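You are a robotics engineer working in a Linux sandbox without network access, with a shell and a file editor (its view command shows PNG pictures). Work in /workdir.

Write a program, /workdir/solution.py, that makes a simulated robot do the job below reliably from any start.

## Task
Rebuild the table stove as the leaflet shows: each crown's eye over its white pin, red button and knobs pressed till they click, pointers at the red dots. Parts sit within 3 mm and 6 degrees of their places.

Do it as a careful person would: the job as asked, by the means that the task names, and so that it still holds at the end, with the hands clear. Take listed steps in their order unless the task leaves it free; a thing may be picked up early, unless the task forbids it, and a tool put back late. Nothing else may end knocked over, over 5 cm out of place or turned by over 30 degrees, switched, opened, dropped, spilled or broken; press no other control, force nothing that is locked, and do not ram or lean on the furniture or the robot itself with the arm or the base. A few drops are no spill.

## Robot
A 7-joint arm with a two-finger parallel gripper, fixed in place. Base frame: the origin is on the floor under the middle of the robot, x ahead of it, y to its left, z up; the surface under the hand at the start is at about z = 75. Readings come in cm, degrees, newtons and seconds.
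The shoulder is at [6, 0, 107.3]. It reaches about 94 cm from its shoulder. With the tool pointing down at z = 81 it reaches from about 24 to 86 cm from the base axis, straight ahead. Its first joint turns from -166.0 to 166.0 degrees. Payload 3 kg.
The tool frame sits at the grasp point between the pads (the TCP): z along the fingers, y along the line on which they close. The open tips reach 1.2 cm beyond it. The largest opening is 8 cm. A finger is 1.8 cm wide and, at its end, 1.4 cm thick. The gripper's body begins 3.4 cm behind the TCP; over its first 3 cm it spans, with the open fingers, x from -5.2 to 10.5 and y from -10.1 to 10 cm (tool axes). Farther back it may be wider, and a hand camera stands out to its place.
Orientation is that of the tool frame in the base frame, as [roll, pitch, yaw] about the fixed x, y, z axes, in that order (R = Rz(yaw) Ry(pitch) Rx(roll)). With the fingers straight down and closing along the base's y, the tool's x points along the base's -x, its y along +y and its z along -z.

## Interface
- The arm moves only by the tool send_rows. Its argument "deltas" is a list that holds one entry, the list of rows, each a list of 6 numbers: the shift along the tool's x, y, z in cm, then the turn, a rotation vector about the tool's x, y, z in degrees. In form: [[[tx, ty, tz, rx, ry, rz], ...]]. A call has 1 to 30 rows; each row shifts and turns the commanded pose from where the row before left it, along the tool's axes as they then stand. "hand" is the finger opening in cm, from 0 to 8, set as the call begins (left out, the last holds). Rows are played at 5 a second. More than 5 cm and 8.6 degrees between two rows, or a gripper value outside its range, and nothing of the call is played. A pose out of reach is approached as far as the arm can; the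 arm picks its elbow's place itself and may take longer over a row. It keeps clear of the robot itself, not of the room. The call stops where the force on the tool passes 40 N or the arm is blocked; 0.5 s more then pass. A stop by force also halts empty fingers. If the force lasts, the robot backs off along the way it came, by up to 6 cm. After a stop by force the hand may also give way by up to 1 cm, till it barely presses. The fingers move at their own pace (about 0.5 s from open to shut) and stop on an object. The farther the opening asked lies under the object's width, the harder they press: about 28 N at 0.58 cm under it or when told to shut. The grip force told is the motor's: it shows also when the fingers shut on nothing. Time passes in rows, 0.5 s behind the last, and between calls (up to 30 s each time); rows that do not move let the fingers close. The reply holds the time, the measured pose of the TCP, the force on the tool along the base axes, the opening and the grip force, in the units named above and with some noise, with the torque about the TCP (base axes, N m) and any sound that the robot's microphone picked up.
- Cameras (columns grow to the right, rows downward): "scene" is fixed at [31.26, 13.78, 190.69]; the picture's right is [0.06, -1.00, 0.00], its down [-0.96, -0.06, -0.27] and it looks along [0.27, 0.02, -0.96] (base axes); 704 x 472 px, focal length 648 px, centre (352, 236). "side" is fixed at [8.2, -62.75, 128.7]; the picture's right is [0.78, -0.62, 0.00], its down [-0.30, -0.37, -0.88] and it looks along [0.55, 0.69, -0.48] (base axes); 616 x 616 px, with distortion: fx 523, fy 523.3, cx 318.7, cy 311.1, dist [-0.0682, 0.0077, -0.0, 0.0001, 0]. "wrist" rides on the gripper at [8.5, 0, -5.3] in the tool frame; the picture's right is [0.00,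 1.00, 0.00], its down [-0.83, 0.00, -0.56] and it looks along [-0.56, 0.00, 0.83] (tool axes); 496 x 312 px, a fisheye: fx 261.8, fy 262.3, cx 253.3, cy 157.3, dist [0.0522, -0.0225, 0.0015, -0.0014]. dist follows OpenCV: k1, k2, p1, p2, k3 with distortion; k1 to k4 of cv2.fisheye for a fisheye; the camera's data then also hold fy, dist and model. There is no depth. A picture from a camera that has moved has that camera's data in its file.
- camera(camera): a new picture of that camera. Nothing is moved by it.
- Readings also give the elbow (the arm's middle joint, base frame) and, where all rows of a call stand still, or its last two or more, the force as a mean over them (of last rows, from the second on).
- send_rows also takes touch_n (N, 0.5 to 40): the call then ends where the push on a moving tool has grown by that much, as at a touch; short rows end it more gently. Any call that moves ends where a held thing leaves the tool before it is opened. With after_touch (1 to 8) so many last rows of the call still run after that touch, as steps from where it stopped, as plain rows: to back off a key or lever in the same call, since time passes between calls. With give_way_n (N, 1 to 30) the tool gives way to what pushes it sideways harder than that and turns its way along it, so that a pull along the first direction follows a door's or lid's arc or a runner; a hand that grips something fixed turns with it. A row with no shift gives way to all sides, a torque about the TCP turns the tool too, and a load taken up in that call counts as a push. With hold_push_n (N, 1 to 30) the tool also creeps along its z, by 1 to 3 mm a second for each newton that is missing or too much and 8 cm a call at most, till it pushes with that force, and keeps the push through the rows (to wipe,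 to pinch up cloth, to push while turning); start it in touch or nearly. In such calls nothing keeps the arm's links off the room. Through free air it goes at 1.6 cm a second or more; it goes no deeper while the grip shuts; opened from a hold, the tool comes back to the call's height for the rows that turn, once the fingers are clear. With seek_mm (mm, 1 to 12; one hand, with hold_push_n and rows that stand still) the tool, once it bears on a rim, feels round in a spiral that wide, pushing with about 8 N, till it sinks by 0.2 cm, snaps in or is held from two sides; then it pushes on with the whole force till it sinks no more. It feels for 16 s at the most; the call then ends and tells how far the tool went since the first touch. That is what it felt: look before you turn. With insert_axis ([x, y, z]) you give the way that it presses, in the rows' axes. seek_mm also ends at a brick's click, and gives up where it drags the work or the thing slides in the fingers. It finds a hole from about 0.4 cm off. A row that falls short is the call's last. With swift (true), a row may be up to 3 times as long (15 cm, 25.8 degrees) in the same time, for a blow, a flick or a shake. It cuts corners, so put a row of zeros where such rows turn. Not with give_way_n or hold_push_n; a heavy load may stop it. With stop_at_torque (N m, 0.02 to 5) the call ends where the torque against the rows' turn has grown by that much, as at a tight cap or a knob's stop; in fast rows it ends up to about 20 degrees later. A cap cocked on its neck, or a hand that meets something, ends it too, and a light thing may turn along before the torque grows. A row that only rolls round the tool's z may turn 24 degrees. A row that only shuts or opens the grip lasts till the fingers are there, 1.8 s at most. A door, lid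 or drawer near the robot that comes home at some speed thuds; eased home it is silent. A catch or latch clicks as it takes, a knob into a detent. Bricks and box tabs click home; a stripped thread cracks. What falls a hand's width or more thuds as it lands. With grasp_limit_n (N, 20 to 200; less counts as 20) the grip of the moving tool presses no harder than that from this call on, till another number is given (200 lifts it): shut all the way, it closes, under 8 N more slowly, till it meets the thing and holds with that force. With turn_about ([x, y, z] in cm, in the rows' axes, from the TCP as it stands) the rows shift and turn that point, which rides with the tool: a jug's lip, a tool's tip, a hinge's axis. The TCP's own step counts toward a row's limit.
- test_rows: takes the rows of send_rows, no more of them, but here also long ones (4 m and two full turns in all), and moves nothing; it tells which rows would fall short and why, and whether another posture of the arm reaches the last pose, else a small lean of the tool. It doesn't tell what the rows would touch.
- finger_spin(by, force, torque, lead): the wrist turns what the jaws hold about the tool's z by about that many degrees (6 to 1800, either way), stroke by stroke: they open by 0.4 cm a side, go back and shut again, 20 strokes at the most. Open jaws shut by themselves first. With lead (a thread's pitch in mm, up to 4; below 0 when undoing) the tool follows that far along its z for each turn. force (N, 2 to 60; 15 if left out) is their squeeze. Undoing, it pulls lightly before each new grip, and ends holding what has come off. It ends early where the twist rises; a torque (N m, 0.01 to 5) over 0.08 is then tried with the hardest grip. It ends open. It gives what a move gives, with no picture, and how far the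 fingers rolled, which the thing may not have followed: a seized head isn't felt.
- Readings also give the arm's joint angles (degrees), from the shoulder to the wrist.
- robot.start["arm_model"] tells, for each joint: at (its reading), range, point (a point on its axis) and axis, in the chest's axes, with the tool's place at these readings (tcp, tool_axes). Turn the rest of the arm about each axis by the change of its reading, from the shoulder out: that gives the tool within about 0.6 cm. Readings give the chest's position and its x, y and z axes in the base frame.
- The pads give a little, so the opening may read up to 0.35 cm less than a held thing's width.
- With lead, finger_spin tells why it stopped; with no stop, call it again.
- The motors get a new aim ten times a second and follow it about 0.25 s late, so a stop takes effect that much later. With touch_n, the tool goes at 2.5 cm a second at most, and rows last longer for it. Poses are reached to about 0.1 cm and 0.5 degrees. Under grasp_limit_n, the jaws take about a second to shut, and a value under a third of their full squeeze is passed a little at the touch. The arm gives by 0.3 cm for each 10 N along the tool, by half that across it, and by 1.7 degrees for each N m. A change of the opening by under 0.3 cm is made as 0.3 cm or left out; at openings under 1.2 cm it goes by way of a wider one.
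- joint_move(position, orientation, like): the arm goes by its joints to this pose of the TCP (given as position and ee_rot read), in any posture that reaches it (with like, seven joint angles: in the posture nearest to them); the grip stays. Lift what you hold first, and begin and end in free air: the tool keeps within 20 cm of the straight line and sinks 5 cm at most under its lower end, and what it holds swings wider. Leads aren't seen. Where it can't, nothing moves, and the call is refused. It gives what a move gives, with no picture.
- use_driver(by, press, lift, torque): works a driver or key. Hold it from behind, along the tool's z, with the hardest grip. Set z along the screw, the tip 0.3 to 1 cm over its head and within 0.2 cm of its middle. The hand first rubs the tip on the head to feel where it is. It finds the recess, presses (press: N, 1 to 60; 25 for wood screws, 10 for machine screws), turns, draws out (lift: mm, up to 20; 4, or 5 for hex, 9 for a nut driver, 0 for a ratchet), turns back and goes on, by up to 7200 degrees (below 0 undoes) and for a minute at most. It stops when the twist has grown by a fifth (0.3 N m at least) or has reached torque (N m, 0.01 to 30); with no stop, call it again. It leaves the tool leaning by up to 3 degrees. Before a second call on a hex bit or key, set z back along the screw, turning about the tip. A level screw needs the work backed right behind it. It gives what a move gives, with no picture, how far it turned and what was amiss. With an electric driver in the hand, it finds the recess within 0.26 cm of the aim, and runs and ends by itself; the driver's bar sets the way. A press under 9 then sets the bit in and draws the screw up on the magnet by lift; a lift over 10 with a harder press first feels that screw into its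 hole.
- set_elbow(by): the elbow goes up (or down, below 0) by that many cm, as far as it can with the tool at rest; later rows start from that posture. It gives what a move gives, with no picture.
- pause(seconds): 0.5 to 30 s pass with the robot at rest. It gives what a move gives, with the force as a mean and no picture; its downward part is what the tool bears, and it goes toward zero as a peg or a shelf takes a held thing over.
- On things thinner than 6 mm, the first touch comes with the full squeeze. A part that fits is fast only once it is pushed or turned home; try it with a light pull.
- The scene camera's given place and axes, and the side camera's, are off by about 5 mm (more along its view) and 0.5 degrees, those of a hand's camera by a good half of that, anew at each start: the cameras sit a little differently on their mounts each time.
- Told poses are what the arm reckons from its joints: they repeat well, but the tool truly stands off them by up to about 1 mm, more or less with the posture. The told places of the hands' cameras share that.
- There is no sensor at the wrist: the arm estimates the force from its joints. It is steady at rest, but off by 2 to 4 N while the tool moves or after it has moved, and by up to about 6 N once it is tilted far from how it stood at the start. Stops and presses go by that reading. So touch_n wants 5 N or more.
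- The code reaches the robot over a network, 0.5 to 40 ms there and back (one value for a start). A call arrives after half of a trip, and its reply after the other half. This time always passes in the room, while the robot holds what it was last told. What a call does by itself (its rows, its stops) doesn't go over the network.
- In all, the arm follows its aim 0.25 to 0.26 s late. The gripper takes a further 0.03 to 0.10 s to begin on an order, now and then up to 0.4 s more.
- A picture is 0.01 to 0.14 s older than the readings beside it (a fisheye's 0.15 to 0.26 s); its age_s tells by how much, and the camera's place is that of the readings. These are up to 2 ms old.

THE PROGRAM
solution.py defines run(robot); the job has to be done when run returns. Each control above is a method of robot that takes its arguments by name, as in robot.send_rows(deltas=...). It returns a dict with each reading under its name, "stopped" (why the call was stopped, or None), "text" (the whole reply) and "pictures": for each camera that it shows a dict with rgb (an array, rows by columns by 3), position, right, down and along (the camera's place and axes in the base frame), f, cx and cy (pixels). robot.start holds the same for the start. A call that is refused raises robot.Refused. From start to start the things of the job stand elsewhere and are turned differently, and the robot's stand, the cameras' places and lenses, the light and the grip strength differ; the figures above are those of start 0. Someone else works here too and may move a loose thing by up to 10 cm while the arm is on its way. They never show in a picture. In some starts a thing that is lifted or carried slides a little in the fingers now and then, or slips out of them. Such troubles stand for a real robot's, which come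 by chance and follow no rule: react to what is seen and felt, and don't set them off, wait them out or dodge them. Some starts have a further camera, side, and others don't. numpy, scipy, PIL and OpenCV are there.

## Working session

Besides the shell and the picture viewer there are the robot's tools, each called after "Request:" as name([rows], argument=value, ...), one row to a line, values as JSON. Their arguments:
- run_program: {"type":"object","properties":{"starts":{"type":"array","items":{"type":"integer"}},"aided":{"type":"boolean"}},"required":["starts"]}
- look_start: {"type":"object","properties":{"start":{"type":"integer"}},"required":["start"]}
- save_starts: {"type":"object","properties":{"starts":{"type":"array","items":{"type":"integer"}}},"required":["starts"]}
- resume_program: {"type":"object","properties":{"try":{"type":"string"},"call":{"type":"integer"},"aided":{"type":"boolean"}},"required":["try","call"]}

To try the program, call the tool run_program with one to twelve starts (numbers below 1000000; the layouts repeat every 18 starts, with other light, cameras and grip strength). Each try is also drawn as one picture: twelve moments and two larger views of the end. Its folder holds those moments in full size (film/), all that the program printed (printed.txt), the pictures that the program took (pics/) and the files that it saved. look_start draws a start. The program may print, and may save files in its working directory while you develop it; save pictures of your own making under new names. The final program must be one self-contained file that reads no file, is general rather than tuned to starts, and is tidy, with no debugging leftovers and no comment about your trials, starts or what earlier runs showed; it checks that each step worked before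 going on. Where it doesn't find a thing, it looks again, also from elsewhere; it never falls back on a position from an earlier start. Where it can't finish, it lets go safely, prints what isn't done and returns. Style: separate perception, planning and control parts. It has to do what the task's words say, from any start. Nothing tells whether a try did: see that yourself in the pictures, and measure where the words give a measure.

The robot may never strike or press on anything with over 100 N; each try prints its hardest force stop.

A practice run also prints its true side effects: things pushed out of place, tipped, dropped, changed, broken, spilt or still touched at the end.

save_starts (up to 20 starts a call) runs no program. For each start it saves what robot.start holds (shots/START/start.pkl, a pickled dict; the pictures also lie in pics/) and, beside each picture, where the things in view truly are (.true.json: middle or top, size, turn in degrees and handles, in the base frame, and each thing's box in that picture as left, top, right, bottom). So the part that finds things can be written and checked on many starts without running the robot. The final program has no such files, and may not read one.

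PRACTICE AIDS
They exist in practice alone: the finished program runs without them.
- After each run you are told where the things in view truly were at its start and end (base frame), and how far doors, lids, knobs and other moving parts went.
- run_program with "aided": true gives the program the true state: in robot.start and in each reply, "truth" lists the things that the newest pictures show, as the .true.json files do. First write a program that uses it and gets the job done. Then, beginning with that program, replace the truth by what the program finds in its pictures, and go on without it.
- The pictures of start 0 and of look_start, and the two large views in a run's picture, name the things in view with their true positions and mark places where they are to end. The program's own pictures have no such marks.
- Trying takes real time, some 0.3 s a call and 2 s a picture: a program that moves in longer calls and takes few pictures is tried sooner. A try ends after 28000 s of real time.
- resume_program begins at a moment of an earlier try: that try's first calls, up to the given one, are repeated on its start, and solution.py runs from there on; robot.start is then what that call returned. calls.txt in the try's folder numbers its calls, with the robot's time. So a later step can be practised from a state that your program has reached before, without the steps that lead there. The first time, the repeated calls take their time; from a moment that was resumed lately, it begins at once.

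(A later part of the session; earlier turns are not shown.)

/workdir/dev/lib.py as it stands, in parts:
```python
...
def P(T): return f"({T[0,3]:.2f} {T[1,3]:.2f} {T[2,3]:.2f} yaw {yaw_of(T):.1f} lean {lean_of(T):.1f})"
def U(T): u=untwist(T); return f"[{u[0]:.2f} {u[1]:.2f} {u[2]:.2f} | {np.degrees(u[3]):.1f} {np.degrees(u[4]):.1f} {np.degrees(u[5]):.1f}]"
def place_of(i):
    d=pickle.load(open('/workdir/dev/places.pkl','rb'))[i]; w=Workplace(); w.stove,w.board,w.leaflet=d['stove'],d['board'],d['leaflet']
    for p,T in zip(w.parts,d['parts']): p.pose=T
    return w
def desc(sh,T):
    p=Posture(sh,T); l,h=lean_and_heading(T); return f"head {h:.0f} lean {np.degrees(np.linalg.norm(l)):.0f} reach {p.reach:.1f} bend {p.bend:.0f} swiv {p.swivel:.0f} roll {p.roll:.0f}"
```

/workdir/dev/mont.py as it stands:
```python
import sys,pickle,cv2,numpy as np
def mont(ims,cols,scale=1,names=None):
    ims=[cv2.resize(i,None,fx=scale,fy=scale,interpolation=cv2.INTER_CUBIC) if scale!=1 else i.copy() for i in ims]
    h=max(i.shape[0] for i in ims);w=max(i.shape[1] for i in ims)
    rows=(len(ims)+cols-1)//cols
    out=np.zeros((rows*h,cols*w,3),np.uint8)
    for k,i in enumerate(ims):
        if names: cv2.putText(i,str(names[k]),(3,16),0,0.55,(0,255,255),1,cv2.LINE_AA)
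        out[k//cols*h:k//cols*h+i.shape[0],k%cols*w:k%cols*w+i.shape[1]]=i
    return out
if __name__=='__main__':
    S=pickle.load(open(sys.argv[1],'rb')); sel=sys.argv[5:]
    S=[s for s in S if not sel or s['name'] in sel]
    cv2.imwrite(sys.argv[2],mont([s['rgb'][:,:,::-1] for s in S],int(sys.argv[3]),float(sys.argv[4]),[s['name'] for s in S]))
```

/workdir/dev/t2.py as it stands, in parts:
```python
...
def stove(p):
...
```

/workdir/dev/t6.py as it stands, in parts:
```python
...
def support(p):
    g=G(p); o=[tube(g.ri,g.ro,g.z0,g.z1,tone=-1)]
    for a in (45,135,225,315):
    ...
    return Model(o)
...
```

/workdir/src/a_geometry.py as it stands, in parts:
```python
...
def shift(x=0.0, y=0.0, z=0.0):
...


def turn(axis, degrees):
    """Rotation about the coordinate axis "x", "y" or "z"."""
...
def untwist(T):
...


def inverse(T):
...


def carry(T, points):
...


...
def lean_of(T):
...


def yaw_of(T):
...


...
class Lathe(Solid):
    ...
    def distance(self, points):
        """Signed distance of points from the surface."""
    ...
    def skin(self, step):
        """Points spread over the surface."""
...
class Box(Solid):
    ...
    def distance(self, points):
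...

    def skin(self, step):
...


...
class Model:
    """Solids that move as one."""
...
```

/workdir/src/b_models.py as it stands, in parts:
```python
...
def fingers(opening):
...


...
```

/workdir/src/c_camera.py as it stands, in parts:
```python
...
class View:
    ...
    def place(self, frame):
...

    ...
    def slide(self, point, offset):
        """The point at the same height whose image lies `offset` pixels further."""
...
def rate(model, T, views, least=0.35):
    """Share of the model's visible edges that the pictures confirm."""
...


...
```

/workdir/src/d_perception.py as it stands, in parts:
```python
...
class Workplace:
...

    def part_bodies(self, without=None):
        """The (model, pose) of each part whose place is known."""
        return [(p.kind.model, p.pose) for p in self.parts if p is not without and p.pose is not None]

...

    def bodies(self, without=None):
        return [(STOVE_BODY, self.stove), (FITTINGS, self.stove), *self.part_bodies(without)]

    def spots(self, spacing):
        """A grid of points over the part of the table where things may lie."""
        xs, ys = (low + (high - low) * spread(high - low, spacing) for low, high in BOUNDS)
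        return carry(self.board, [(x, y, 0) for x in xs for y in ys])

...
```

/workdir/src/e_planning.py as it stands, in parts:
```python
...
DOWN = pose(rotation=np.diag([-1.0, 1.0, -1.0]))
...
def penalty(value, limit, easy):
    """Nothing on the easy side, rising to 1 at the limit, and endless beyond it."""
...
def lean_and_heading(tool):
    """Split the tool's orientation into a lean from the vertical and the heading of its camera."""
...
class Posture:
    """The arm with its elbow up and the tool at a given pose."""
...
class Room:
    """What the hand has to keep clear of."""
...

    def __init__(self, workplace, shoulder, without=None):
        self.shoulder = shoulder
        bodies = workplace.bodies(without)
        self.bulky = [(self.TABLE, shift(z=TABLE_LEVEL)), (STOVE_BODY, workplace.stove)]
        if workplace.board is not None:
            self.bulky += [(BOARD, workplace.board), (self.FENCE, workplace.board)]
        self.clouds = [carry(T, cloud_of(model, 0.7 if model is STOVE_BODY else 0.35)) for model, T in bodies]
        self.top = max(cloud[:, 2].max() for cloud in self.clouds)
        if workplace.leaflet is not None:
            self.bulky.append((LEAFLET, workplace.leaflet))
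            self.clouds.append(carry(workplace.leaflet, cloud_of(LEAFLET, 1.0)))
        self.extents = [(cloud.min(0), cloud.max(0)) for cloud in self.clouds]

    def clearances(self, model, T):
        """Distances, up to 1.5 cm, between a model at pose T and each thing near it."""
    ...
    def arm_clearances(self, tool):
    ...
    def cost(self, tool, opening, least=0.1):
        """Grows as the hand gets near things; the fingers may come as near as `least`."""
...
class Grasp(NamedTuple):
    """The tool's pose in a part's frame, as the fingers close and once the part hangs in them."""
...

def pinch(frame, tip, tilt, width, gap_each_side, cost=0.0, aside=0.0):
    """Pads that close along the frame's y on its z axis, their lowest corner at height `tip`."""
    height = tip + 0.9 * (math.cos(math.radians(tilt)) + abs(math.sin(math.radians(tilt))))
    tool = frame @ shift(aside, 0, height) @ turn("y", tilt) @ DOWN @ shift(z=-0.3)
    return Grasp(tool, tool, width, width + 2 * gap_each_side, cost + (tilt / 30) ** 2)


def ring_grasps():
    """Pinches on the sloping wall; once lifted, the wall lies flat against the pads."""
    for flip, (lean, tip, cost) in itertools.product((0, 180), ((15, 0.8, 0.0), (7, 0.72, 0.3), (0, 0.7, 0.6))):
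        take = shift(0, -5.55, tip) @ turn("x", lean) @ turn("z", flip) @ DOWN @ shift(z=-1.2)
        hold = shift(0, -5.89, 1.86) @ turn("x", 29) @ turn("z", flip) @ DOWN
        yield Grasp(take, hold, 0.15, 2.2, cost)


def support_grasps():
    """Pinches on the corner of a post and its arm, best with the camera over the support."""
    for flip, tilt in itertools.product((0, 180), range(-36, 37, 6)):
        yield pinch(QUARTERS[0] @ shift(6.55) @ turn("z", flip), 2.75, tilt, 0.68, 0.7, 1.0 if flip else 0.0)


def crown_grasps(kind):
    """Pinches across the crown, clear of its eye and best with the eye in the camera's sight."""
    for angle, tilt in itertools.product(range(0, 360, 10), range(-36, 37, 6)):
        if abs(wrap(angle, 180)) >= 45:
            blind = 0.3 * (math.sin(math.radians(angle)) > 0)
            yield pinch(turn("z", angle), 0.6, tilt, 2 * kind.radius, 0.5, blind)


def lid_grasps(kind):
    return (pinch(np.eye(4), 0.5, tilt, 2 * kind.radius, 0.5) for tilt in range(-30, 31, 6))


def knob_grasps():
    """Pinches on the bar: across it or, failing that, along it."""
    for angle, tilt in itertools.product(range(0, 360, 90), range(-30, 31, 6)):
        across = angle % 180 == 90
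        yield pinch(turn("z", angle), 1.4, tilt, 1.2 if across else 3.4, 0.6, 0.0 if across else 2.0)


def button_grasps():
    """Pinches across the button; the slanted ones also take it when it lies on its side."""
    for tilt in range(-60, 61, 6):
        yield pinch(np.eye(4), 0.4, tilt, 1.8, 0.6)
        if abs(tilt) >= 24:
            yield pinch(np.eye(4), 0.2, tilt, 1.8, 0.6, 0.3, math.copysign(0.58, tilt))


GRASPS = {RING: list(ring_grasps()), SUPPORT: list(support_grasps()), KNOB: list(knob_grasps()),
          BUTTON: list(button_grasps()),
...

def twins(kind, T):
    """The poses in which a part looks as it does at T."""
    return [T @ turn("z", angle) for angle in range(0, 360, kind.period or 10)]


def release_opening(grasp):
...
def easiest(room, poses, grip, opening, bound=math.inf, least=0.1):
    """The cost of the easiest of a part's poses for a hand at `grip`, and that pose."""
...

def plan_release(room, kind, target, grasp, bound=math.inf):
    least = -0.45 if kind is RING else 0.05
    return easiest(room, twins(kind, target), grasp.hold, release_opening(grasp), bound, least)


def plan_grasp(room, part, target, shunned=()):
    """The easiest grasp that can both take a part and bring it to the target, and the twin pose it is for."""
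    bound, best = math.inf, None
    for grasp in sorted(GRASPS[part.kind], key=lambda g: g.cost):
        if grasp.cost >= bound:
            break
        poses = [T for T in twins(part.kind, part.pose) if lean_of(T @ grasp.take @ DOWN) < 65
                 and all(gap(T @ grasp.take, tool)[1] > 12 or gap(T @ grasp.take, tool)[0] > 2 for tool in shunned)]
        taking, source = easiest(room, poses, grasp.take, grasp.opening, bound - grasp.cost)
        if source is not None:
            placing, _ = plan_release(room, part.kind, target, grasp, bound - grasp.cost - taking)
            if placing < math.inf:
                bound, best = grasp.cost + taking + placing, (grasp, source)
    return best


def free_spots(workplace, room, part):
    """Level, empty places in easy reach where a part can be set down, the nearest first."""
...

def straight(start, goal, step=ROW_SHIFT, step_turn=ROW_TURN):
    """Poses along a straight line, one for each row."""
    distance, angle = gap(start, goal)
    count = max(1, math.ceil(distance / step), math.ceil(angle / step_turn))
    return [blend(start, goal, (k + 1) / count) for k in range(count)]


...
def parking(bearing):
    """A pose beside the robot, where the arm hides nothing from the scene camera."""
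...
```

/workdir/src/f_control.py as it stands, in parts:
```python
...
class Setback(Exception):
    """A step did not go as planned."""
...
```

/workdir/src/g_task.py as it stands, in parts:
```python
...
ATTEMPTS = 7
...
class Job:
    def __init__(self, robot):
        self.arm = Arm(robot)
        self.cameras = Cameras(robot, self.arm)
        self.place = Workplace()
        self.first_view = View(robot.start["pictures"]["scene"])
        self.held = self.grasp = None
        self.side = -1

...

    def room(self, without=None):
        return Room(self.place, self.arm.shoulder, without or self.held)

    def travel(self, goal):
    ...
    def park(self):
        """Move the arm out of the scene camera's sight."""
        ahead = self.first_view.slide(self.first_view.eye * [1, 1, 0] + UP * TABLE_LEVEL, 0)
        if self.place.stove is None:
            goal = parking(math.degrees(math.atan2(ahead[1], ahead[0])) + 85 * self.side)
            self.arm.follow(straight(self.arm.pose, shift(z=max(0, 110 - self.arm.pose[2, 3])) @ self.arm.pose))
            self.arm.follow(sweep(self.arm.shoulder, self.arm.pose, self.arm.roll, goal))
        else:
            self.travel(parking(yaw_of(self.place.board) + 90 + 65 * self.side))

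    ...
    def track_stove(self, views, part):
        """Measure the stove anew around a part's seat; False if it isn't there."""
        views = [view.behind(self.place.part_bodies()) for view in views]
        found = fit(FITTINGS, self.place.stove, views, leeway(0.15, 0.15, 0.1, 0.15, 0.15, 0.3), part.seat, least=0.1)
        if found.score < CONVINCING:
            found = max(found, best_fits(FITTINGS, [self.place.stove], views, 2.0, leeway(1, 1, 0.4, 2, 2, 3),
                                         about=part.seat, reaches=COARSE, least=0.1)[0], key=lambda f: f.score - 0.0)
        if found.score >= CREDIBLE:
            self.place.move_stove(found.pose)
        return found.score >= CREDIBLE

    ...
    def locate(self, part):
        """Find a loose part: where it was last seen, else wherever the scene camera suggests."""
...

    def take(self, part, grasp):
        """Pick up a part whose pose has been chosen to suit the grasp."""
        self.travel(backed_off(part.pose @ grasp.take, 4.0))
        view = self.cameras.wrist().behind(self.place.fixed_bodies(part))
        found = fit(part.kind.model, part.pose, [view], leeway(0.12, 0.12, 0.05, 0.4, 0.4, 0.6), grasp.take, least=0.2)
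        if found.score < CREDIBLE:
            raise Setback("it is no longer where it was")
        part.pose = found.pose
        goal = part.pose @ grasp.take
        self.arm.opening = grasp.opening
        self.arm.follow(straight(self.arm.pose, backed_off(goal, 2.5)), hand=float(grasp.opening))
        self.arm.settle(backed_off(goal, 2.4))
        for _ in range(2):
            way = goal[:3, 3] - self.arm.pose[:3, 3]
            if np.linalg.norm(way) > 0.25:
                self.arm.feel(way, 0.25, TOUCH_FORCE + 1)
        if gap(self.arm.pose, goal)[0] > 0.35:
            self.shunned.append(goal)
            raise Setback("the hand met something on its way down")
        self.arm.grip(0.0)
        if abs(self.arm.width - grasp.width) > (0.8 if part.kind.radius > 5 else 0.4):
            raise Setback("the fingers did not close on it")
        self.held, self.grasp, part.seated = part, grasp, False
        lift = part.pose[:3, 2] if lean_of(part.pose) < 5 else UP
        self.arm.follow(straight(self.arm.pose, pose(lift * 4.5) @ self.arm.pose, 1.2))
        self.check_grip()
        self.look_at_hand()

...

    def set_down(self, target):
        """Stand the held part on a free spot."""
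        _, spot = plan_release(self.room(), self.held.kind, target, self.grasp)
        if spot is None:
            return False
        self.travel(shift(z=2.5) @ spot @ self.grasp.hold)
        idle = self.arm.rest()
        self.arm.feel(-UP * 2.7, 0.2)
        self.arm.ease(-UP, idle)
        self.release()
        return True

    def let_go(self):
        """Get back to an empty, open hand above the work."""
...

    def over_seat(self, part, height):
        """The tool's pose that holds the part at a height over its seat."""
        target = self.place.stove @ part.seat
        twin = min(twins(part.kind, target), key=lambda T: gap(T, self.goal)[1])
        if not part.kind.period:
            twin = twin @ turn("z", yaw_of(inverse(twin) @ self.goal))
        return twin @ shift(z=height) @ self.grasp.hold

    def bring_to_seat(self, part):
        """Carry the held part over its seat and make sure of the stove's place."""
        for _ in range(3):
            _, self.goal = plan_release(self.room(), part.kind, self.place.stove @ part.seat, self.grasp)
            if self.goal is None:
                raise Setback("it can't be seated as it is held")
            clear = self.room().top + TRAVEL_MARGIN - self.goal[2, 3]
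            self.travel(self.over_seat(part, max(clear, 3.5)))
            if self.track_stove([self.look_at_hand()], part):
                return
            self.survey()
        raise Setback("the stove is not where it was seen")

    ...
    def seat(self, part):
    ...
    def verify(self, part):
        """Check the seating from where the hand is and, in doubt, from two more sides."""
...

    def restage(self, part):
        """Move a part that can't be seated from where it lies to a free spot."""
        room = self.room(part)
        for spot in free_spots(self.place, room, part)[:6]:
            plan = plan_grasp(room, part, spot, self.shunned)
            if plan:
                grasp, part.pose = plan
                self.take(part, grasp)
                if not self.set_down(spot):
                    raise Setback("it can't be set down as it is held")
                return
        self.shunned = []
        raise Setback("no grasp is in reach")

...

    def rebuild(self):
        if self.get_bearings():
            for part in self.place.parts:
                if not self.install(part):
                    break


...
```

```bash
cd /workdir; export OMP_NUM_THREADS=1 OPENBLAS_NUM_THREADS=1
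python - <<'E'
s=open('src/e_planning.py').read()
i=s.index('def pinch('); j=s.index('def ring_grasps')
s=s[:i]+'''def pinch(frame, tip, tilt, width, gap_each_side, cost=0.0):
    """Pads that close along the frame's y on its z axis, the middle of their tips at height `tip`."""
    tool = frame @ shift(z=tip) @ turn("y", tilt) @ DOWN @ shift(z=-1.2)
    return Grasp(tool, tool, width, width + 2 * gap_each_side, cost + (tilt / 30) ** 2)


'''+s[j:]
i=s.index('def support_grasps'); j=s.index('GRASPS = {')
s=s[:i]+'''def support_grasps():
    """Pinches on the corner of a post and its arm, best with the camera over the support."""
    for flip, tilt in itertools.product((0, 180), range(-36, 37, 6)):
        corner = QUARTERS[0] @ shift(6.55 + 0.015 * tilt * (1 if flip else -1)) @ turn("z", flip)
        yield pinch(corner, 2.75 + abs(tilt) / 80, tilt, 0.68, 0.7, 1.0 if flip else 0.0)


def crown_grasps(kind):
    """Pinches across the crown, clear of its eye and best with the eye in the camera's sight."""
    eye = Model(kind.model.solids[1:]).skin(0.3)
    for angle, tilt in itertools.product(range(0, 360, 5), range(-36, 37, 4)):
        grasp = pinch(turn("z", angle), 1.15, tilt, 2 * kind.radius, 0.4, 0.3 * (0 < angle < 180))
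        clearance = fingers(grasp.width).distance(carry(inverse(grasp.take), eye), 1.0).min()
        if clearance > 0.15:
            yield grasp._replace(cost=grasp.cost + penalty(clearance, 0.15, 0.7))


def lid_grasps(kind):
    return (pinch(np.eye(4), 0.55, tilt, 2 * kind.radius, 0.5) for tilt in range(-28, 29, 4))


def knob_grasps():
    """Pinches on the bar: across it or, failing that, along it."""
    for angle, tilt in itertools.product(range(0, 360, 90), range(-30, 31, 6)):
        across = angle % 180 == 90
        yield pinch(turn("z", angle), 1.55, tilt, 1.2 if across else 3.4, 0.6, 0.0 if across else 2.0)


def button_grasps():
    """Pinches across the button; the slanted ones also take it when it lies on its side."""
    return (pinch(np.eye(4), 0.5 + abs(tilt) / 120, tilt, 1.8, 0.6) for tilt in range(-48, 49, 6))


'''+s[j:]
s=s.replace('''    """The easiest grasp that can both take a part and bring it to the target, and the twin pose it is for."""
    bound, best = math.inf, None
''','''    """The easiest way to take a part and bring it to the target."""
    bound, best = math.inf, Plan(math.inf, None, None)
''').replace('''                bound, best = grasp.cost + taking + placing, (grasp, source)
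''','''                bound = grasp.cost + taking + placing
                best = Plan(bound, grasp, source)
''').replace('''def pinch(frame''','''class Plan(NamedTuple):
    """A grasp, and the one of a part's twin poses that it is meant for."""
    cost: float
    grasp: Grasp
    source: np.ndarray


def pinch(frame''')
open('src/e_planning.py','w').write(s)
E
cat > dev/p6.py <<'E'
exec(open('/workdir/dev/lib.py').read())
sh=np.array([6,0,107.3])
def show(w,p,room,plan,t0,tag=''):
    if plan.grasp is None: print(p.name,'NONE',tag,round(time.time()-t0,1)); return
    _,g,src=plan; c,goal=plan_release(room,p.kind,w.stove@p.seat,g); c0,_=easiest(room,[src],g.take,g.opening)
    cl=[min(room.arm_clearances(src@g.take)),min(room.clearances(fingers(g.opening),src@g.take))]; cl2=[min(room.arm_clearances(goal@g.hold)),min(room.clearances(fingers(release_opening(g)),goal@g.hold))]
    print(f"{p.name:18s}{tag} cost {g.cost:.1f}+{c0:.1f}+{c:.1f} {time.time()-t0:.1f}s | {desc(sh,src@g.take)} {np.round(cl,2)} | {desc(sh,goal@g.hold)} {np.round(cl2,2)}")
for i in map(int,sys.argv[1:]):
    w=place_of(i); print('---',i)
    for p in w.parts:
        t0=time.time(); room=Room(w,sh,p); plan=plan_grasp(room,p,w.stove@p.seat)
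        if plan.cost>2.5 or len(sys.argv)<3: show(w,p,room,plan,t0)
        if plan.cost>3.5:
            for q in w.parts:
                if q is not p and not q.seated and gap(q.pose,p.pose)[0]<q.kind.radius+11:
                    keep=q.pose; q.pose=None; t0=time.time(); room=Room(w,sh,p); pl=plan_grasp(room,p,w.stove@p.seat); q.pose=keep
                    if pl.cost<plan.cost-.5: show(w,p,room,pl,t0,' without '+q.name)
        p.pose=w.stove@p.seat; p.seated=True
E
(python dev/p6.py 0 1 2 3 4 5 6 7 8 > /tmp/a.txt &  python dev/p6.py 9 10 11 12 13 14 15 16 17 > /tmp/b.txt; wait); cat /tmp/a.txt /tmp/b.txt
```

```text
--- 0
--- 1
large crown        cost 0.6+2.1+0.7 0.5s | head 15 lean 16 reach 70.5 bend 43 swiv 3 roll 22 [0.75 0.21] | head 40 lean 16 reach 52.3 bend 18 swiv 8 roll -23 [1.5  0.77]
left knob          cost 2.2+0.4+0.0 0.1s | head 120 lean 12 reach 63.1 bend 49 swiv 10 roll -68 [0.73 1.33] | head 90 lean 12 reach 50.1 bend 44 swiv 10 roll -45 [1.01 0.76]
--- 2
large crown NONE  0.3
large lid          cost 0.1+2.5+0.1 1.0s | head 110 lean 8 reach 70.4 bend 62 swiv 4 roll -73 [0.35 0.39] | head -30 lean 8 reach 62.1 bend 55 swiv 4 roll 45 [1.5  0.47]
left knob          cost 2.2+0.4+0.0 0.1s | head 120 lean 12 reach 63.7 bend 48 swiv 10 roll -73 [0.73 1.33] | head 90 lean 12 reach 51.6 bend 44 swiv 11 roll -51 [1.01 0.76]
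right knob         cost 2.2+0.4+0.0 0.1s | head 60 lean 12 reach 50.8 bend 26 swiv 19 roll -91 [0.73 1.33] | head 90 lean 12 reach 44.3 bend 31 swiv 17 roll -105 [1.01 0.76]
--- 3
large crown        cost 0.7+2.7+0.7 0.4s | head 60 lean 20 reach 70.1 bend 36 swiv 3 roll 12 [0.47 0.15] | head 85 lean 20 reach 54.3 bend 19 swiv 18 roll -46 [1.5  0.74]
large crown        without left pan support cost 0.7+1.7+0.7 0.4s | head 60 lean 20 reach 70.1 bend 36 swiv 3 roll 12 [0.51 0.81] | head 85 lean 20 reach 54.3 bend 19 swiv 18 roll -46 [1.5  0.74]
left knob          cost 2.2+0.5+0.0 0.1s | head 179 lean 12 reach 53.2 bend 31 swiv 17 roll -82 [0.84 0.44] | head 135 lean 12 reach 50.6 bend 42 swiv 12 roll -55 [1.01 0.76]
right knob         cost 2.2+0.4+0.0 0.1s | head 105 lean 12 reach 53.8 bend 31 swiv 17 roll -93 [0.73 1.33] | head 135 lean 12 reach 46.0 bend 33 swiv 16 roll -109 [1.01 0.76]
--- 4
large crown        cost 1.2+3.0+0.0 0.4s | head -145 lean 24 reach 70.1 bend 31 swiv 3 roll -192 [0.41 0.25] | head -30 lean 22 reach 50.6 bend 52 swiv 17 roll 34 [1.5  0.72]
red button NONE  0.4
--- 5
large crown        cost 0.6+2.1+0.7 0.5s | head 15 lean 16 reach 70.5 bend 43 swiv 3 roll 22 [0.75 0.21] | head 40 lean 16 reach 52.3 bend 19 swiv 8 roll -23 [1.5  0.77]
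left knob          cost 2.2+0.4+0.0 0.1s | head 120 lean 12 reach 63.1 bend 49 swiv 10 roll -68 [0.72 1.33] | head 90 lean 12 reach 50.1 bend 44 swiv 10 roll -45 [1.01 0.76]
--- 6
red button NONE  0.4
--- 7
--- 8
large crown NONE  0.3
large lid          cost 0.1+2.5+0.1 1.0s | head 110 lean 8 reach 70.4 bend 62 swiv 4 roll -73 [0.35 0.39] | head 30 lean 8 reach 63.1 bend 60 swiv 1 roll -8 [1.5  0.47]
left knob          cost 2.2+0.4+0.0 0.1s | head 120 lean 12 reach 63.7 bend 48 swiv 10 roll -73 [0.73 1.33] | head 90 lean 12 reach 51.6 bend 44 swiv 11 roll -51 [1.01 0.76]
right knob         cost 2.2+0.4+0.0 0.1s | head 60 lean 12 reach 50.8 bend 26 swiv 19 roll -91 [0.73 1.33] | head 90 lean 12 reach 44.3 bend 31 swiv 17 roll -105 [1.01 0.76]
--- 9
large crown        cost 0.6+2.1+0.7 0.5s | head 15 lean 16 reach 70.5 bend 43 swiv 3 roll 22 [0.75 0.21] | head 40 lean 16 reach 52.3 bend 18 swiv 8 roll -23 [1.5  0.77]
left knob          cost 2.2+0.4+0.0 0.1s | head 120 lean 12 reach 63.1 bend 49 swiv 10 roll -68 [0.73 1.33] | head 90 lean 12 reach 50.1 bend 44 swiv 10 roll -45 [1.01 0.76]
right knob         cost 2.2+0.9+0.1 0.1s | head 60 lean 12 reach 45.6 bend 20 swiv 24 roll -92 [0.73 1.33] | head 90 lean 12 reach 40.1 bend 26 swiv 20 roll -101 [1.01 0.76]
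--- 10
large crown NONE  0.4
large lid          cost 0.1+2.5+0.1 1.0s | head 110 lean 8 reach 70.4 bend 62 swiv 4 roll -73 [0.35 0.39] | head 150 lean 8 reach 58.3 bend 39 swiv 6 roll -120 [1.5  0.47]
left knob          cost 2.2+0.4+0.0 0.1s | head 120 lean 12 reach 63.7 bend 48 swiv 10 roll -73 [0.72 1.33] | head 90 lean 12 reach 51.6 bend 44 swiv 11 roll -51 [1.01 0.76]
--- 11
--- 12
large crown        cost 0.6+2.1+0.7 0.5s | head 15 lean 16 reach 70.5 bend 43 swiv 3 roll 22 [0.75 0.21] | head 40 lean 16 reach 52.3 bend 19 swiv 8 roll -23 [1.5  0.77]
left knob          cost 2.2+0.4+0.0 0.1s | head 120 lean 12 reach 63.1 bend 49 swiv 10 roll -68 [0.73 1.33] | head 90 lean 12 reach 50.1 bend 44 swiv 10 roll -45 [1.01 0.76]
right knob         cost 2.2+0.9+0.1 0.1s | head 60 lean 12 reach 45.6 bend 20 swiv 24 roll -92 [0.72 1.33] | head 90 lean 12 reach 40.1 bend 26 swiv 20 roll -101 [1.01 0.76]
--- 13
large crown        cost 0.6+2.1+0.7 0.5s | head 15 lean 16 reach 70.5 bend 43 swiv 3 roll 22 [0.75 0.21] | head 40 lean 16 reach 52.3 bend 19 swiv 8 roll -23 [1.5  0.77]
left knob          cost 2.2+0.4+0.0 0.1s | head 120 lean 12 reach 63.1 bend 49 swiv 10 roll -68 [0.72 1.33] | head 90 lean 12 reach 50.1 bend 44 swiv 10 roll -45 [1.01 0.76]
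--- 14
--- 15
large crown        cost 0.6+2.1+0.7 0.5s | head 15 lean 16 reach 70.5 bend 43 swiv 3 roll 22 [0.75 0.21] | head 40 lean 16 reach 52.3 bend 19 swiv 8 roll -23 [1.5  0.77]
left knob          cost 2.2+0.4+0.0 0.1s | head 120 lean 12 reach 63.1 bend 49 swiv 10 roll -68 [0.72 1.32] | head 90 lean 12 reach 50.1 bend 44 swiv 10 roll -45 [1.01 0.76]
--- 16
--- 17
large crown        cost 0.6+2.1+0.7 0.5s | head 15 lean 16 reach 70.5 bend 43 swiv 3 roll 22 [0.75 0.21] | head 40 lean 16 reach 52.3 bend 18 swiv 8 roll -23 [1.5  0.77]
left knob          cost 2.2+0.4+0.0 0.1s | head 120 lean 12 reach 63.1 bend 49 swiv 10 roll -68 [0.73 1.32] | head 90 lean 12 reach 50.1 bend 44 swiv 10 roll -45 [1.01 0.76]
right knob         cost 2.2+0.9+0.1 0.1s | head 60 lean 12 reach 45.6 bend 20 swiv 24 roll -92 [0.72 1.32] | head 90 lean 12 reach 40.1 bend 26 swiv 20 roll -101 [1.01 0.76]
```

```bash
cd /workdir; export OMP_NUM_THREADS=1 OPENBLAS_NUM_THREADS=1
cat > dev/p7.py <<'E'
exec(open('/workdir/dev/lib.py').read())
sh=np.array([6,0,107.3]); np.set_printoptions(precision=2,suppress=True,linewidth=200)
for i,k,drop in ((4,10,None),(2,2,None),(2,2,6),(6,10,None)):
    w=place_of(i); p=w.parts[k]
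    for q in w.parts[:k]: q.pose=w.stove@q.seat; q.seated=True
    if drop: w.parts[drop].pose=None
    room=Room(w,sh,p); print('---',i,p.name,P(p.pose),P(inverse(w.stove)@p.pose))
    res=[]
    for g in GRASPS[p.kind]:
        c,T=easiest(room,[T for T in twins(p.kind,p.pose) if lean_of(T@g.take@DOWN)<65],g.take,g.opening)
        if T is not None: res.append((g.cost+c,g,T))
    for c,g,T in sorted(res,key=lambda r:r[0])[:5]:
        print(round(c,1),U(g.take@DOWN),desc(sh,T@g.take),round(min(room.arm_clearances(T@g.take)),2),round(min(room.clearances(fingers(g.opening),T@g.take)),2),'release',plan_release(room,p.kind,w.stove@p.seat,g)[0],desc(sh,w.stove@p.seat@g.hold))
E
python dev/p7.py
```

```text
--- 4 red button (53.20 -13.80 75.00 yaw 92.0 lean 0.0) (-10.46 -33.91 -5.73 yaw 92.0 lean 2.1)
--- 2 large crown (81.90 39.63 76.15 yaw -115.0 lean 0.0) (-23.63 14.99 -5.63 yaw -25.0 lean 0.0)
3.7 [0.40 -0.28 2.25 | 7.3 23.2 -34.5] head -150 lean 24 reach 70.0 bend 31 swiv 1 roll -184 0.51 0.14 release inf head -125 lean 24 reach 54.8 bend 21 swiv 28 roll 111
--- 2 large crown (81.90 39.63 76.15 yaw -115.0 lean 0.0) (-23.63 14.99 -5.63 yaw -25.0 lean 0.0)
1.7 [0.37 -0.31 2.25 | 8.4 23.0 -39.4] head -155 lean 24 reach 70.0 bend 31 swiv 1 roll -176 0.78 0.75 release inf head -130 lean 24 reach 54.5 bend 18 swiv 27 roll 118
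2.6 [0.43 -0.36 2.21 | 9.8 26.8 -39.2] head -155 lean 28 reach 69.2 bend 23 swiv 2 roll -175 0.34 0.7 release inf head -130 lean 28 reach 54.7 bend 16 swiv 35 roll 108
2.7 [0.35 -0.35 2.25 | 9.4 22.7 -44.3] head -160 lean 24 reach 70.1 bend 31 swiv 3 roll -168 0.45 0.75 release inf head -135 lean 24 reach 54.1 bend 15 swiv 26 roll 125
2.9 [0.40 -0.28 2.25 | 7.3 23.2 -34.5] head -150 lean 24 reach 70.0 bend 31 swiv 1 roll -184 0.51 0.75 release inf head -125 lean 24 reach 54.8 bend 21 swiv 28 roll 111
--- 6 red button (43.22 -15.65 75.90 yaw -150.0 lean 90.0) (-25.92 16.00 -5.88 yaw 118.0 lean 90.0)
```

View /workdir/shots/4/pics/000_scene.png

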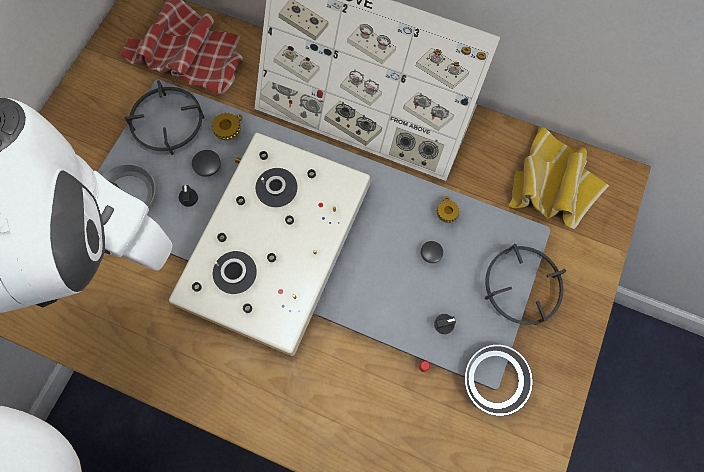

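```bash
cd /workdir; export OMP_NUM_THREADS=1 OPENBLAS_NUM_THREADS=1
python - <<'E'
s=open('src/e_planning.py').read()
i=s.index('GRASPS = {'); j=s.index('def twins')
s=s[:i]+'''def with_sidesteps(grasps):
    """The grasps, and the same with the pads moved sideways to get past something close by."""
    return [g._replace(take=g.take @ shift(x), hold=g.hold @ shift(x), cost=g.cost + 3 * abs(x))
            for g in grasps for x in (0, -0.35, 0.35)]


GRASPS = {RING: list(ring_grasps()), SUPPORT: list(support_grasps()),
          KNOB: with_sidesteps(knob_grasps()), BUTTON: with_sidesteps(button_grasps()),
          **{kind: list(crown_grasps(kind)) for kind in (LARGE_CROWN, SMALL_CROWN)},
          **{kind: with_sidesteps(lid_grasps(kind)) for kind in (LARGE_LID, SMALL_LID)}}


'''+s[j:]
s=s.replace('''def plan_release(room, kind, target, grasp, bound=math.inf):
    least = -0.45 if kind is RING else 0.05
    return easiest(room, twins(kind, target), grasp.hold, release_opening(grasp), bound, least)


def plan_grasp(room, part, target, shunned=()):
    """The easiest way to take a part and bring it to the target."""''','''def plan_release(room, kind, targets, grasp, bound=math.inf):
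    """The easiest of the target poses to let a part go in, and its cost."""
    least = -0.45 if kind is RING else 0.05
    return easiest(room, targets, grasp.hold, release_opening(grasp), bound, least)


def plan_grasp(room, part, targets, shunned=()):
    """The easiest way to take a part and bring it to one of the target poses."""''').replace("plan_release(room, part.kind, target, grasp, bound","plan_release(room, part.kind, targets, grasp, bound")
s=s.replace('''def straight(start''','''def restings(kind, spot):
    """Poses on a spot from which a part comes to stand upright."""
    leans = [turn("y", degrees) for degrees in ((0, -18, 18) if kind is BUTTON else (0,))]
    return [spot @ turn("z", yaw) @ shift(z=-carry(lean, kind.cloud)[:, 2].min()) @ lean
            for lean in leans for yaw in range(0, 360, 20)]


def straight(start''')
s=s.replace('''    def __init__(self, workplace, shoulder, without=None):
        self.shoulder = shoulder
        bodies = workplace.bodies(without)''','''    def __init__(self, workplace, shoulder, *without):
        self.shoulder = shoulder
        bodies = workplace.bodies(*without)''')
open('src/e_planning.py','w').write(s)

s=open('src/d_perception.py').read()
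s=s.replace('''    def part_bodies(self, without=None):
        """The (model, pose) of each part whose place is known."""
        return [(p.kind.model, p.pose) for p in self.parts if p is not without and p.pose is not None]''','''    def part_bodies(self, *without):
        """The (model, pose) of each part whose place is known."""
        return [(p.kind.model, p.pose) for p in self.parts if p not in without and p.pose is not None]''')
s=s.replace('''    def bodies(self, without=None):
        return [(STOVE_BODY, self.stove), (FITTINGS, self.stove), *self.part_bodies(without)]''','''    def bodies(self, *without):
        return [(STOVE_BODY, self.stove), (FITTINGS, self.stove), *self.part_bodies(*without)]''')
open('src/d_perception.py','w').write(s)

s=open('src/g_task.py').read()
s=s.replace('''        self.held = self.grasp = None
        self.side = -1''','''        self.held = self.grasp = self.goal = None
        self.shunned, self.side = [], -1''')
s=s.replace('''    def room(self, without=None):
        return Room(self.place, self.arm.shoulder, without or self.held)''','''    def room(self, *without):
        return Room(self.place, self.arm.shoulder, self.held, *without)''')
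s=s.replace("key=lambda f: f.score - 0.0","key=lambda f: f.score")
s=s.replace('''        ahead = self.first_view.slide(self.first_view.eye * [1, 1, 0] + UP * TABLE_LEVEL, 0)
        if self.place.stove is None:
            goal = parking(math.degrees(math.atan2(ahead[1], ahead[0])) + 85 * self.side)''','''        if self.place.board is None:
            ahead = carry(self.first_view.frame, (0, 0, 110))
            goal = parking(math.degrees(math.atan2(ahead[1], ahead[0])) + 75 * self.side)''')
s=s.replace('''    def take(self, part, grasp):
        """Pick up a part whose pose has been chosen to suit the grasp."""
''','''    def take(self, part, plan):
        """Pick up a part and measure how it sits in the fingers."""
        _, grasp, part.pose = plan
''')
s=s.replace('''    def set_down(self, target):
        """Stand the held part on a free spot."""
        _, spot = plan_release(self.room(), self.held.kind, target, self.grasp)
        if spot is None:
            return False
        self.travel(shift(z=2.5) @ spot @ self.grasp.hold)''','''    def set_down(self, spot):
        """Stand the held part on a free spot; False if the hand can't get there."""
        kind = self.held.kind
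        _, resting = plan_release(self.room(), kind, restings(kind, spot), self.grasp)
        if resting is None:
            return False
        self.travel(shift(z=2.5) @ resting @ self.grasp.hold)''')
s=s.replace("plan_release(self.room(), part.kind, self.place.stove @ part.seat, self.grasp)","plan_release(self.room(), part.kind, self.seats(part), self.grasp)")
s=s.replace('''    def over_seat(self, part, height):
        """The tool's pose that holds the part at a height over its seat."""
        target = self.place.stove @ part.seat
        twin = min(twins(part.kind, target), key=lambda T: gap(T, self.goal)[1])''','''    def seats(self, part):
        return twins(part.kind, self.place.stove @ part.seat)

    def over_seat(self, part, height):
        """The tool's pose that holds the part at a height over its seat."""
        twin = min(self.seats(part), key=lambda T: gap(T, self.goal)[1])''')
i=s.index('    def restage('); j=s.index('    def rebuild(')
s=s[:i]+'''    def plan_move(self, part, *without):
        """A way to take a part to a free spot, and that spot."""
        room = self.room(part, *without)
        for spot in free_spots(self.place, room, part)[:12:4]:
            plan = plan_grasp(room, part, restings(part.kind, spot), self.shunned)
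            if plan.grasp:
                return plan, spot
        return None

    def move_aside(self, part):
        """Move a part to a free spot; False if there is no way."""
        move = self.plan_move(part)
        if move:
            self.take(part, move[0])
            if not self.set_down(move[1]):
                raise Setback("it can't be set down as it is held")
        return bool(move)

    def make_room(self, part):
        """For a part that can't be seated from where it lies: move it, or else what is in the way."""
        if self.move_aside(part):
            return
        for other in self.place.neighbours(part):
            if self.plan_move(part, other):
                self.locate(other)
                if self.move_aside(other):
                    return
        self.shunned = []
        raise Setback("no grasp is in reach")

    def install(self, part):
        self.shunned = []
        for _ in range(ATTEMPTS):
            try:
                self.locate(part)
                plan = plan_grasp(self.room(part), part, self.seats(part), self.shunned)
                if plan.grasp is None:
                    self.make_room(part)
                    continue
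                self.take(part, plan)
                self.seat(part)
                part.seated = self.verify(part)
                if part.seated:
                    return True
                print(f"The {part.name} does not sit right.")
            except Setback as setback:
                print(f"The {part.name}: {setback}.")
                self.let_go()
        return False

'''+s[j:]
open('src/g_task.py','w').write(s)

s=open('src/d_perception.py').read()
s=s.replace('''    def spots(self, spacing):''','''    def neighbours(self, part):
        """The loose parts close to a part, the nearest first."""
        apart = {p: gap(p.pose, part.pose)[0] - p.kind.radius - part.kind.radius
                 for p in self.parts if p is not part and p.pose is not None and not p.seated}
        return sorted((p for p in apart if apart[p] < 9), key=apart.get)

    def spots(self, spacing):''')
open('src/d_perception.py','w').write(s)
E
cat > dev/tail.py <<'E'
# ---- development only ----
import pickle, time, sys, traceback
def _P(T): return None if T is None else f"({T[0,3]:.2f} {T[1,3]:.2f} {T[2,3]:.2f} yaw {yaw_of(T):.1f} lean {lean_of(T):.1f})"
def _U(T): u=untwist(T); return f"[{u[0]:.2f} {u[1]:.2f} {u[2]:.2f} | {np.degrees(u[3]):.1f} {np.degrees(u[4]):.1f} {np.degrees(u[5]):.1f}]"
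class _Rec:
    def __init__(s,r): s.r=r; s.start=r.start; s.Refused=r.Refused; s.log=[('start',None,r.start)]; s.last=r.start
    def __getattr__(s,n):
        def call(**k):
            out=getattr(s.r,n)(**k); s.log.append((n,k,out))
            if n!='camera':
                s.last=out
                if out.get('stopped') or out.get('heard') or 'short' in out.get('text',''): _say('   !',str(out.get('stopped'))[:60],out.get('heard'),out['position'],out['force'],out['grip_width'], 'SHORT' if 'short' in out['text'] else '')
            return out
        return call
_R=[None]; _LOG=[]
def _say(*a):
    line=f"#{len(_R[0].log)-1} t{_R[0].last['clock']:.0f} "+' '.join(map(str,a)); _LOG.append(line)
    if _VERBOSE: _print(line)
_VERBOSE=False; _print=print
def print(*a): _say('>>>',*a); _VERBOSE or _print(_LOG[-1])
def _wrap(owner,name,fmt):
    f=getattr(owner,name) if owner else globals()[name]
    def g(*a,**k):
        r=f(*a,**k)
        try: _say(name,fmt(r,*a))
        except Exception as e: _say(name,'fmt',repr(e))
        return r
    if owner: setattr(owner,name,g)
    else: globals()[name]=g
def _desc(T):
    p=Posture(np.array([6,0,107.3]),T); l,h=lean_and_heading(T); return f"head {h:.0f} lean {np.degrees(np.linalg.norm(l)):.0f} reach {p.reach:.1f} bend {p.bend:.0f} roll {p.roll:.0f}"
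_wrap(None,'calibrate',lambda r,v,s:f"{len(v)} views stove {_P(r[0])} corr {_U(r[1])} rates {[round(rate(FITTINGS,r[0],[x]),2) for x in v]}")
_wrap(Workplace,'take_stock',lambda r,w,*a:'; '.join(f"{p.name} {_P(p.pose)}" for p in w.parts if not p.seated))
_wrap(Job,'examine',lambda r,j,p,pt:f"{p.name} at {np.round(pt,1)} -> {r} {_P(p.pose)}")
_wrap(None,'find_in_hand',lambda r,k,tool,hold,v:f"score {r.score:.2f} change {_U(inverse(hold)@inverse(r.pose)@tool)} width {_R[0].last['grip_width']}")
_wrap(None,'plan_grasp',lambda r,room,p,*a:f"{p.name} cost {r.cost:.1f} "+(f"{_U(r.grasp.take@DOWN)} {_desc(r.source@r.grasp.take)}" if r.grasp else ''))
_wrap(Job,'insert',lambda r,j,p,n:f"{p.name} {r} left {_U(inverse(j.over_seat(p,0))@j.arm.pose)} {_desc(j.arm.pose)} j7 {j.arm.roll}")
_wrap(Job,'sits_well',lambda r,j,p,v,l:f"{p.name} {r} {_U(inverse(j.place.stove@p.seat)@p.pose)}")
_wrap(Job,'install',lambda r,j,p:f"==== {p.name} {r}")
_fit0=fit; _id0=identify; _depth=[0]
def fit(*a,**k):
    r=_fit0(*a,**k); c=sys._getframe(1).f_code.co_name
    if c in('take','sits_well','track_stove','survey'): _say('  fit in',c,f"score {r.score:.2f} change {_U(inverse(a[1])@r.pose)}")
    return r
def identify(*a,**k):
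    r=_id0(*a,**k)
    if sys._getframe(1).f_code.co_name=='examine': _say('  identify',f"{len(a[2])} views score {r.score:.2f} {_P(r.pose)}")
    return r
_run=run
def run(robot):
    _R[0]=_Rec(robot); t0=time.process_time()
    try: _run(_R[0])
    except Exception: _print(traceback.format_exc())
    finally:
        _say('cpu',round(time.process_time()-t0))
        open('log.txt','w').write('\n'.join(_LOG)+'\n')
        for n,k,o in _R[0].log:
            for p in o.get('pictures',{}).values(): p['rgb']=cv2.imencode('.png',np.asarray(p['rgb'],np.uint8))[1]
        pickle.dump(_R[0].log,open('rec.pkl','wb'))
E
cat > build.sh <<'E'
#!/bin/bash
cd /workdir
python - "$@" <<'P'
import glob,sys
parts=[open(f).read().strip('\n') for f in sorted(glob.glob('src/*.py'))]
if len(sys.argv)>1: parts.append(open('dev/tail.py').read())
open('solution.py','w').write('\n\n\n'.join(parts)+'\n')
P
python -c "
import time;t=time.time()
import solution;print('import',round(time.time()-t,1))"
E
chmod +x build.sh; ./build.sh dev
```

```text
import 0.8
```

Request:
run_program(starts=[13], aided=true)

```text
start 13: the program ran to its end; ended at 632 s after 456 calls; force stops 0; side effects: none; picture: runs/009_start13/film.png
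truly, at the start (base frame, cm): cream table stove middle [62.7, 21.0, 80.0], turned -90.0 degrees; steel drip ring middle [56.5, 56.0, 76.9], turned -90.0 degrees; large brass crown middle [77.4, 44.4, 77.2], turned -115.0 degrees; large black burner lid middle [68.2, 44.6, 76.9], turned -90.0 degrees; round pan support middle [73.5, 56.2, 78.5], turned -100.0 degrees; steel drip ring middle [49.3, -15.8, 76.9], turned 135.0 degrees; small brass crown middle [77.4, -2.4, 77.2], turned -65.0 degrees; small black burner lid middle [68.2, -2.6, 76.9], turned -90.0 degrees; round pan support middle [73.5, -14.2, 78.5], turned -80.0 degrees; black stove knob middle [60.5, 44.6, 77.4], turned -60.0 degrees; black stove knob middle [60.9, -10.5, 77.4], turned 104.0 degrees; red spark button middle [46.4, -4.1, 75.9], turned 68.0 degrees; grey stove board middle [65.7, 21.0, 75.6], turned -90.0 degrees
truly, at the end (base frame, cm): cream table stove middle [62.7, 21.0, 80.0], turned -90.0 degrees; steel drip ring middle [65.0, 29.9, 82.4], turned -170.0 degrees; large brass crown middle [65.7, 29.8, 83.2], turned -90.0 degrees; large black burner lid middle [68.2, 44.6, 76.9], turned -90.0 degrees; round pan support middle [73.5, 56.2, 78.5], turned -100.0 degrees; steel drip ring middle [65.1, 12.1, 82.4], turned 157.0 degrees; small brass crown middle [65.7, 12.2, 83.2], turned -90.0 degrees; small black burner lid middle [68.2, -2.6, 76.9], turned -90.0 degrees; round pan support middle [73.5, -14.2, 78.5], turned -80.0 degrees; black stove knob middle [60.5, 44.6, 77.4], turned -60.0 degrees; black stove knob middle [60.9, -10.5, 77.4], turned 104.0 degrees; red spark button middle [46.4, -4.1, 75.9], turned 68.0 degrees
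#218 t300 >>> The large lid: it is not to be seen.
#233 t330 >>> The large lid: it is no longer where it was.
#284 t394 >>> The large lid: it is not to be seen.
#327 t452 >>> The large lid: it is not to be seen.
#370 t507 >>> The large lid: it is not to be seen.
#413 t568 >>> The large lid: it is not to be seen.
#453 t625 >>> The large lid: it is not to be seen.
#456 t632 >>> Not done: large lid, small lid, left pan support, right pan support, left knob, right knob, red button.
```

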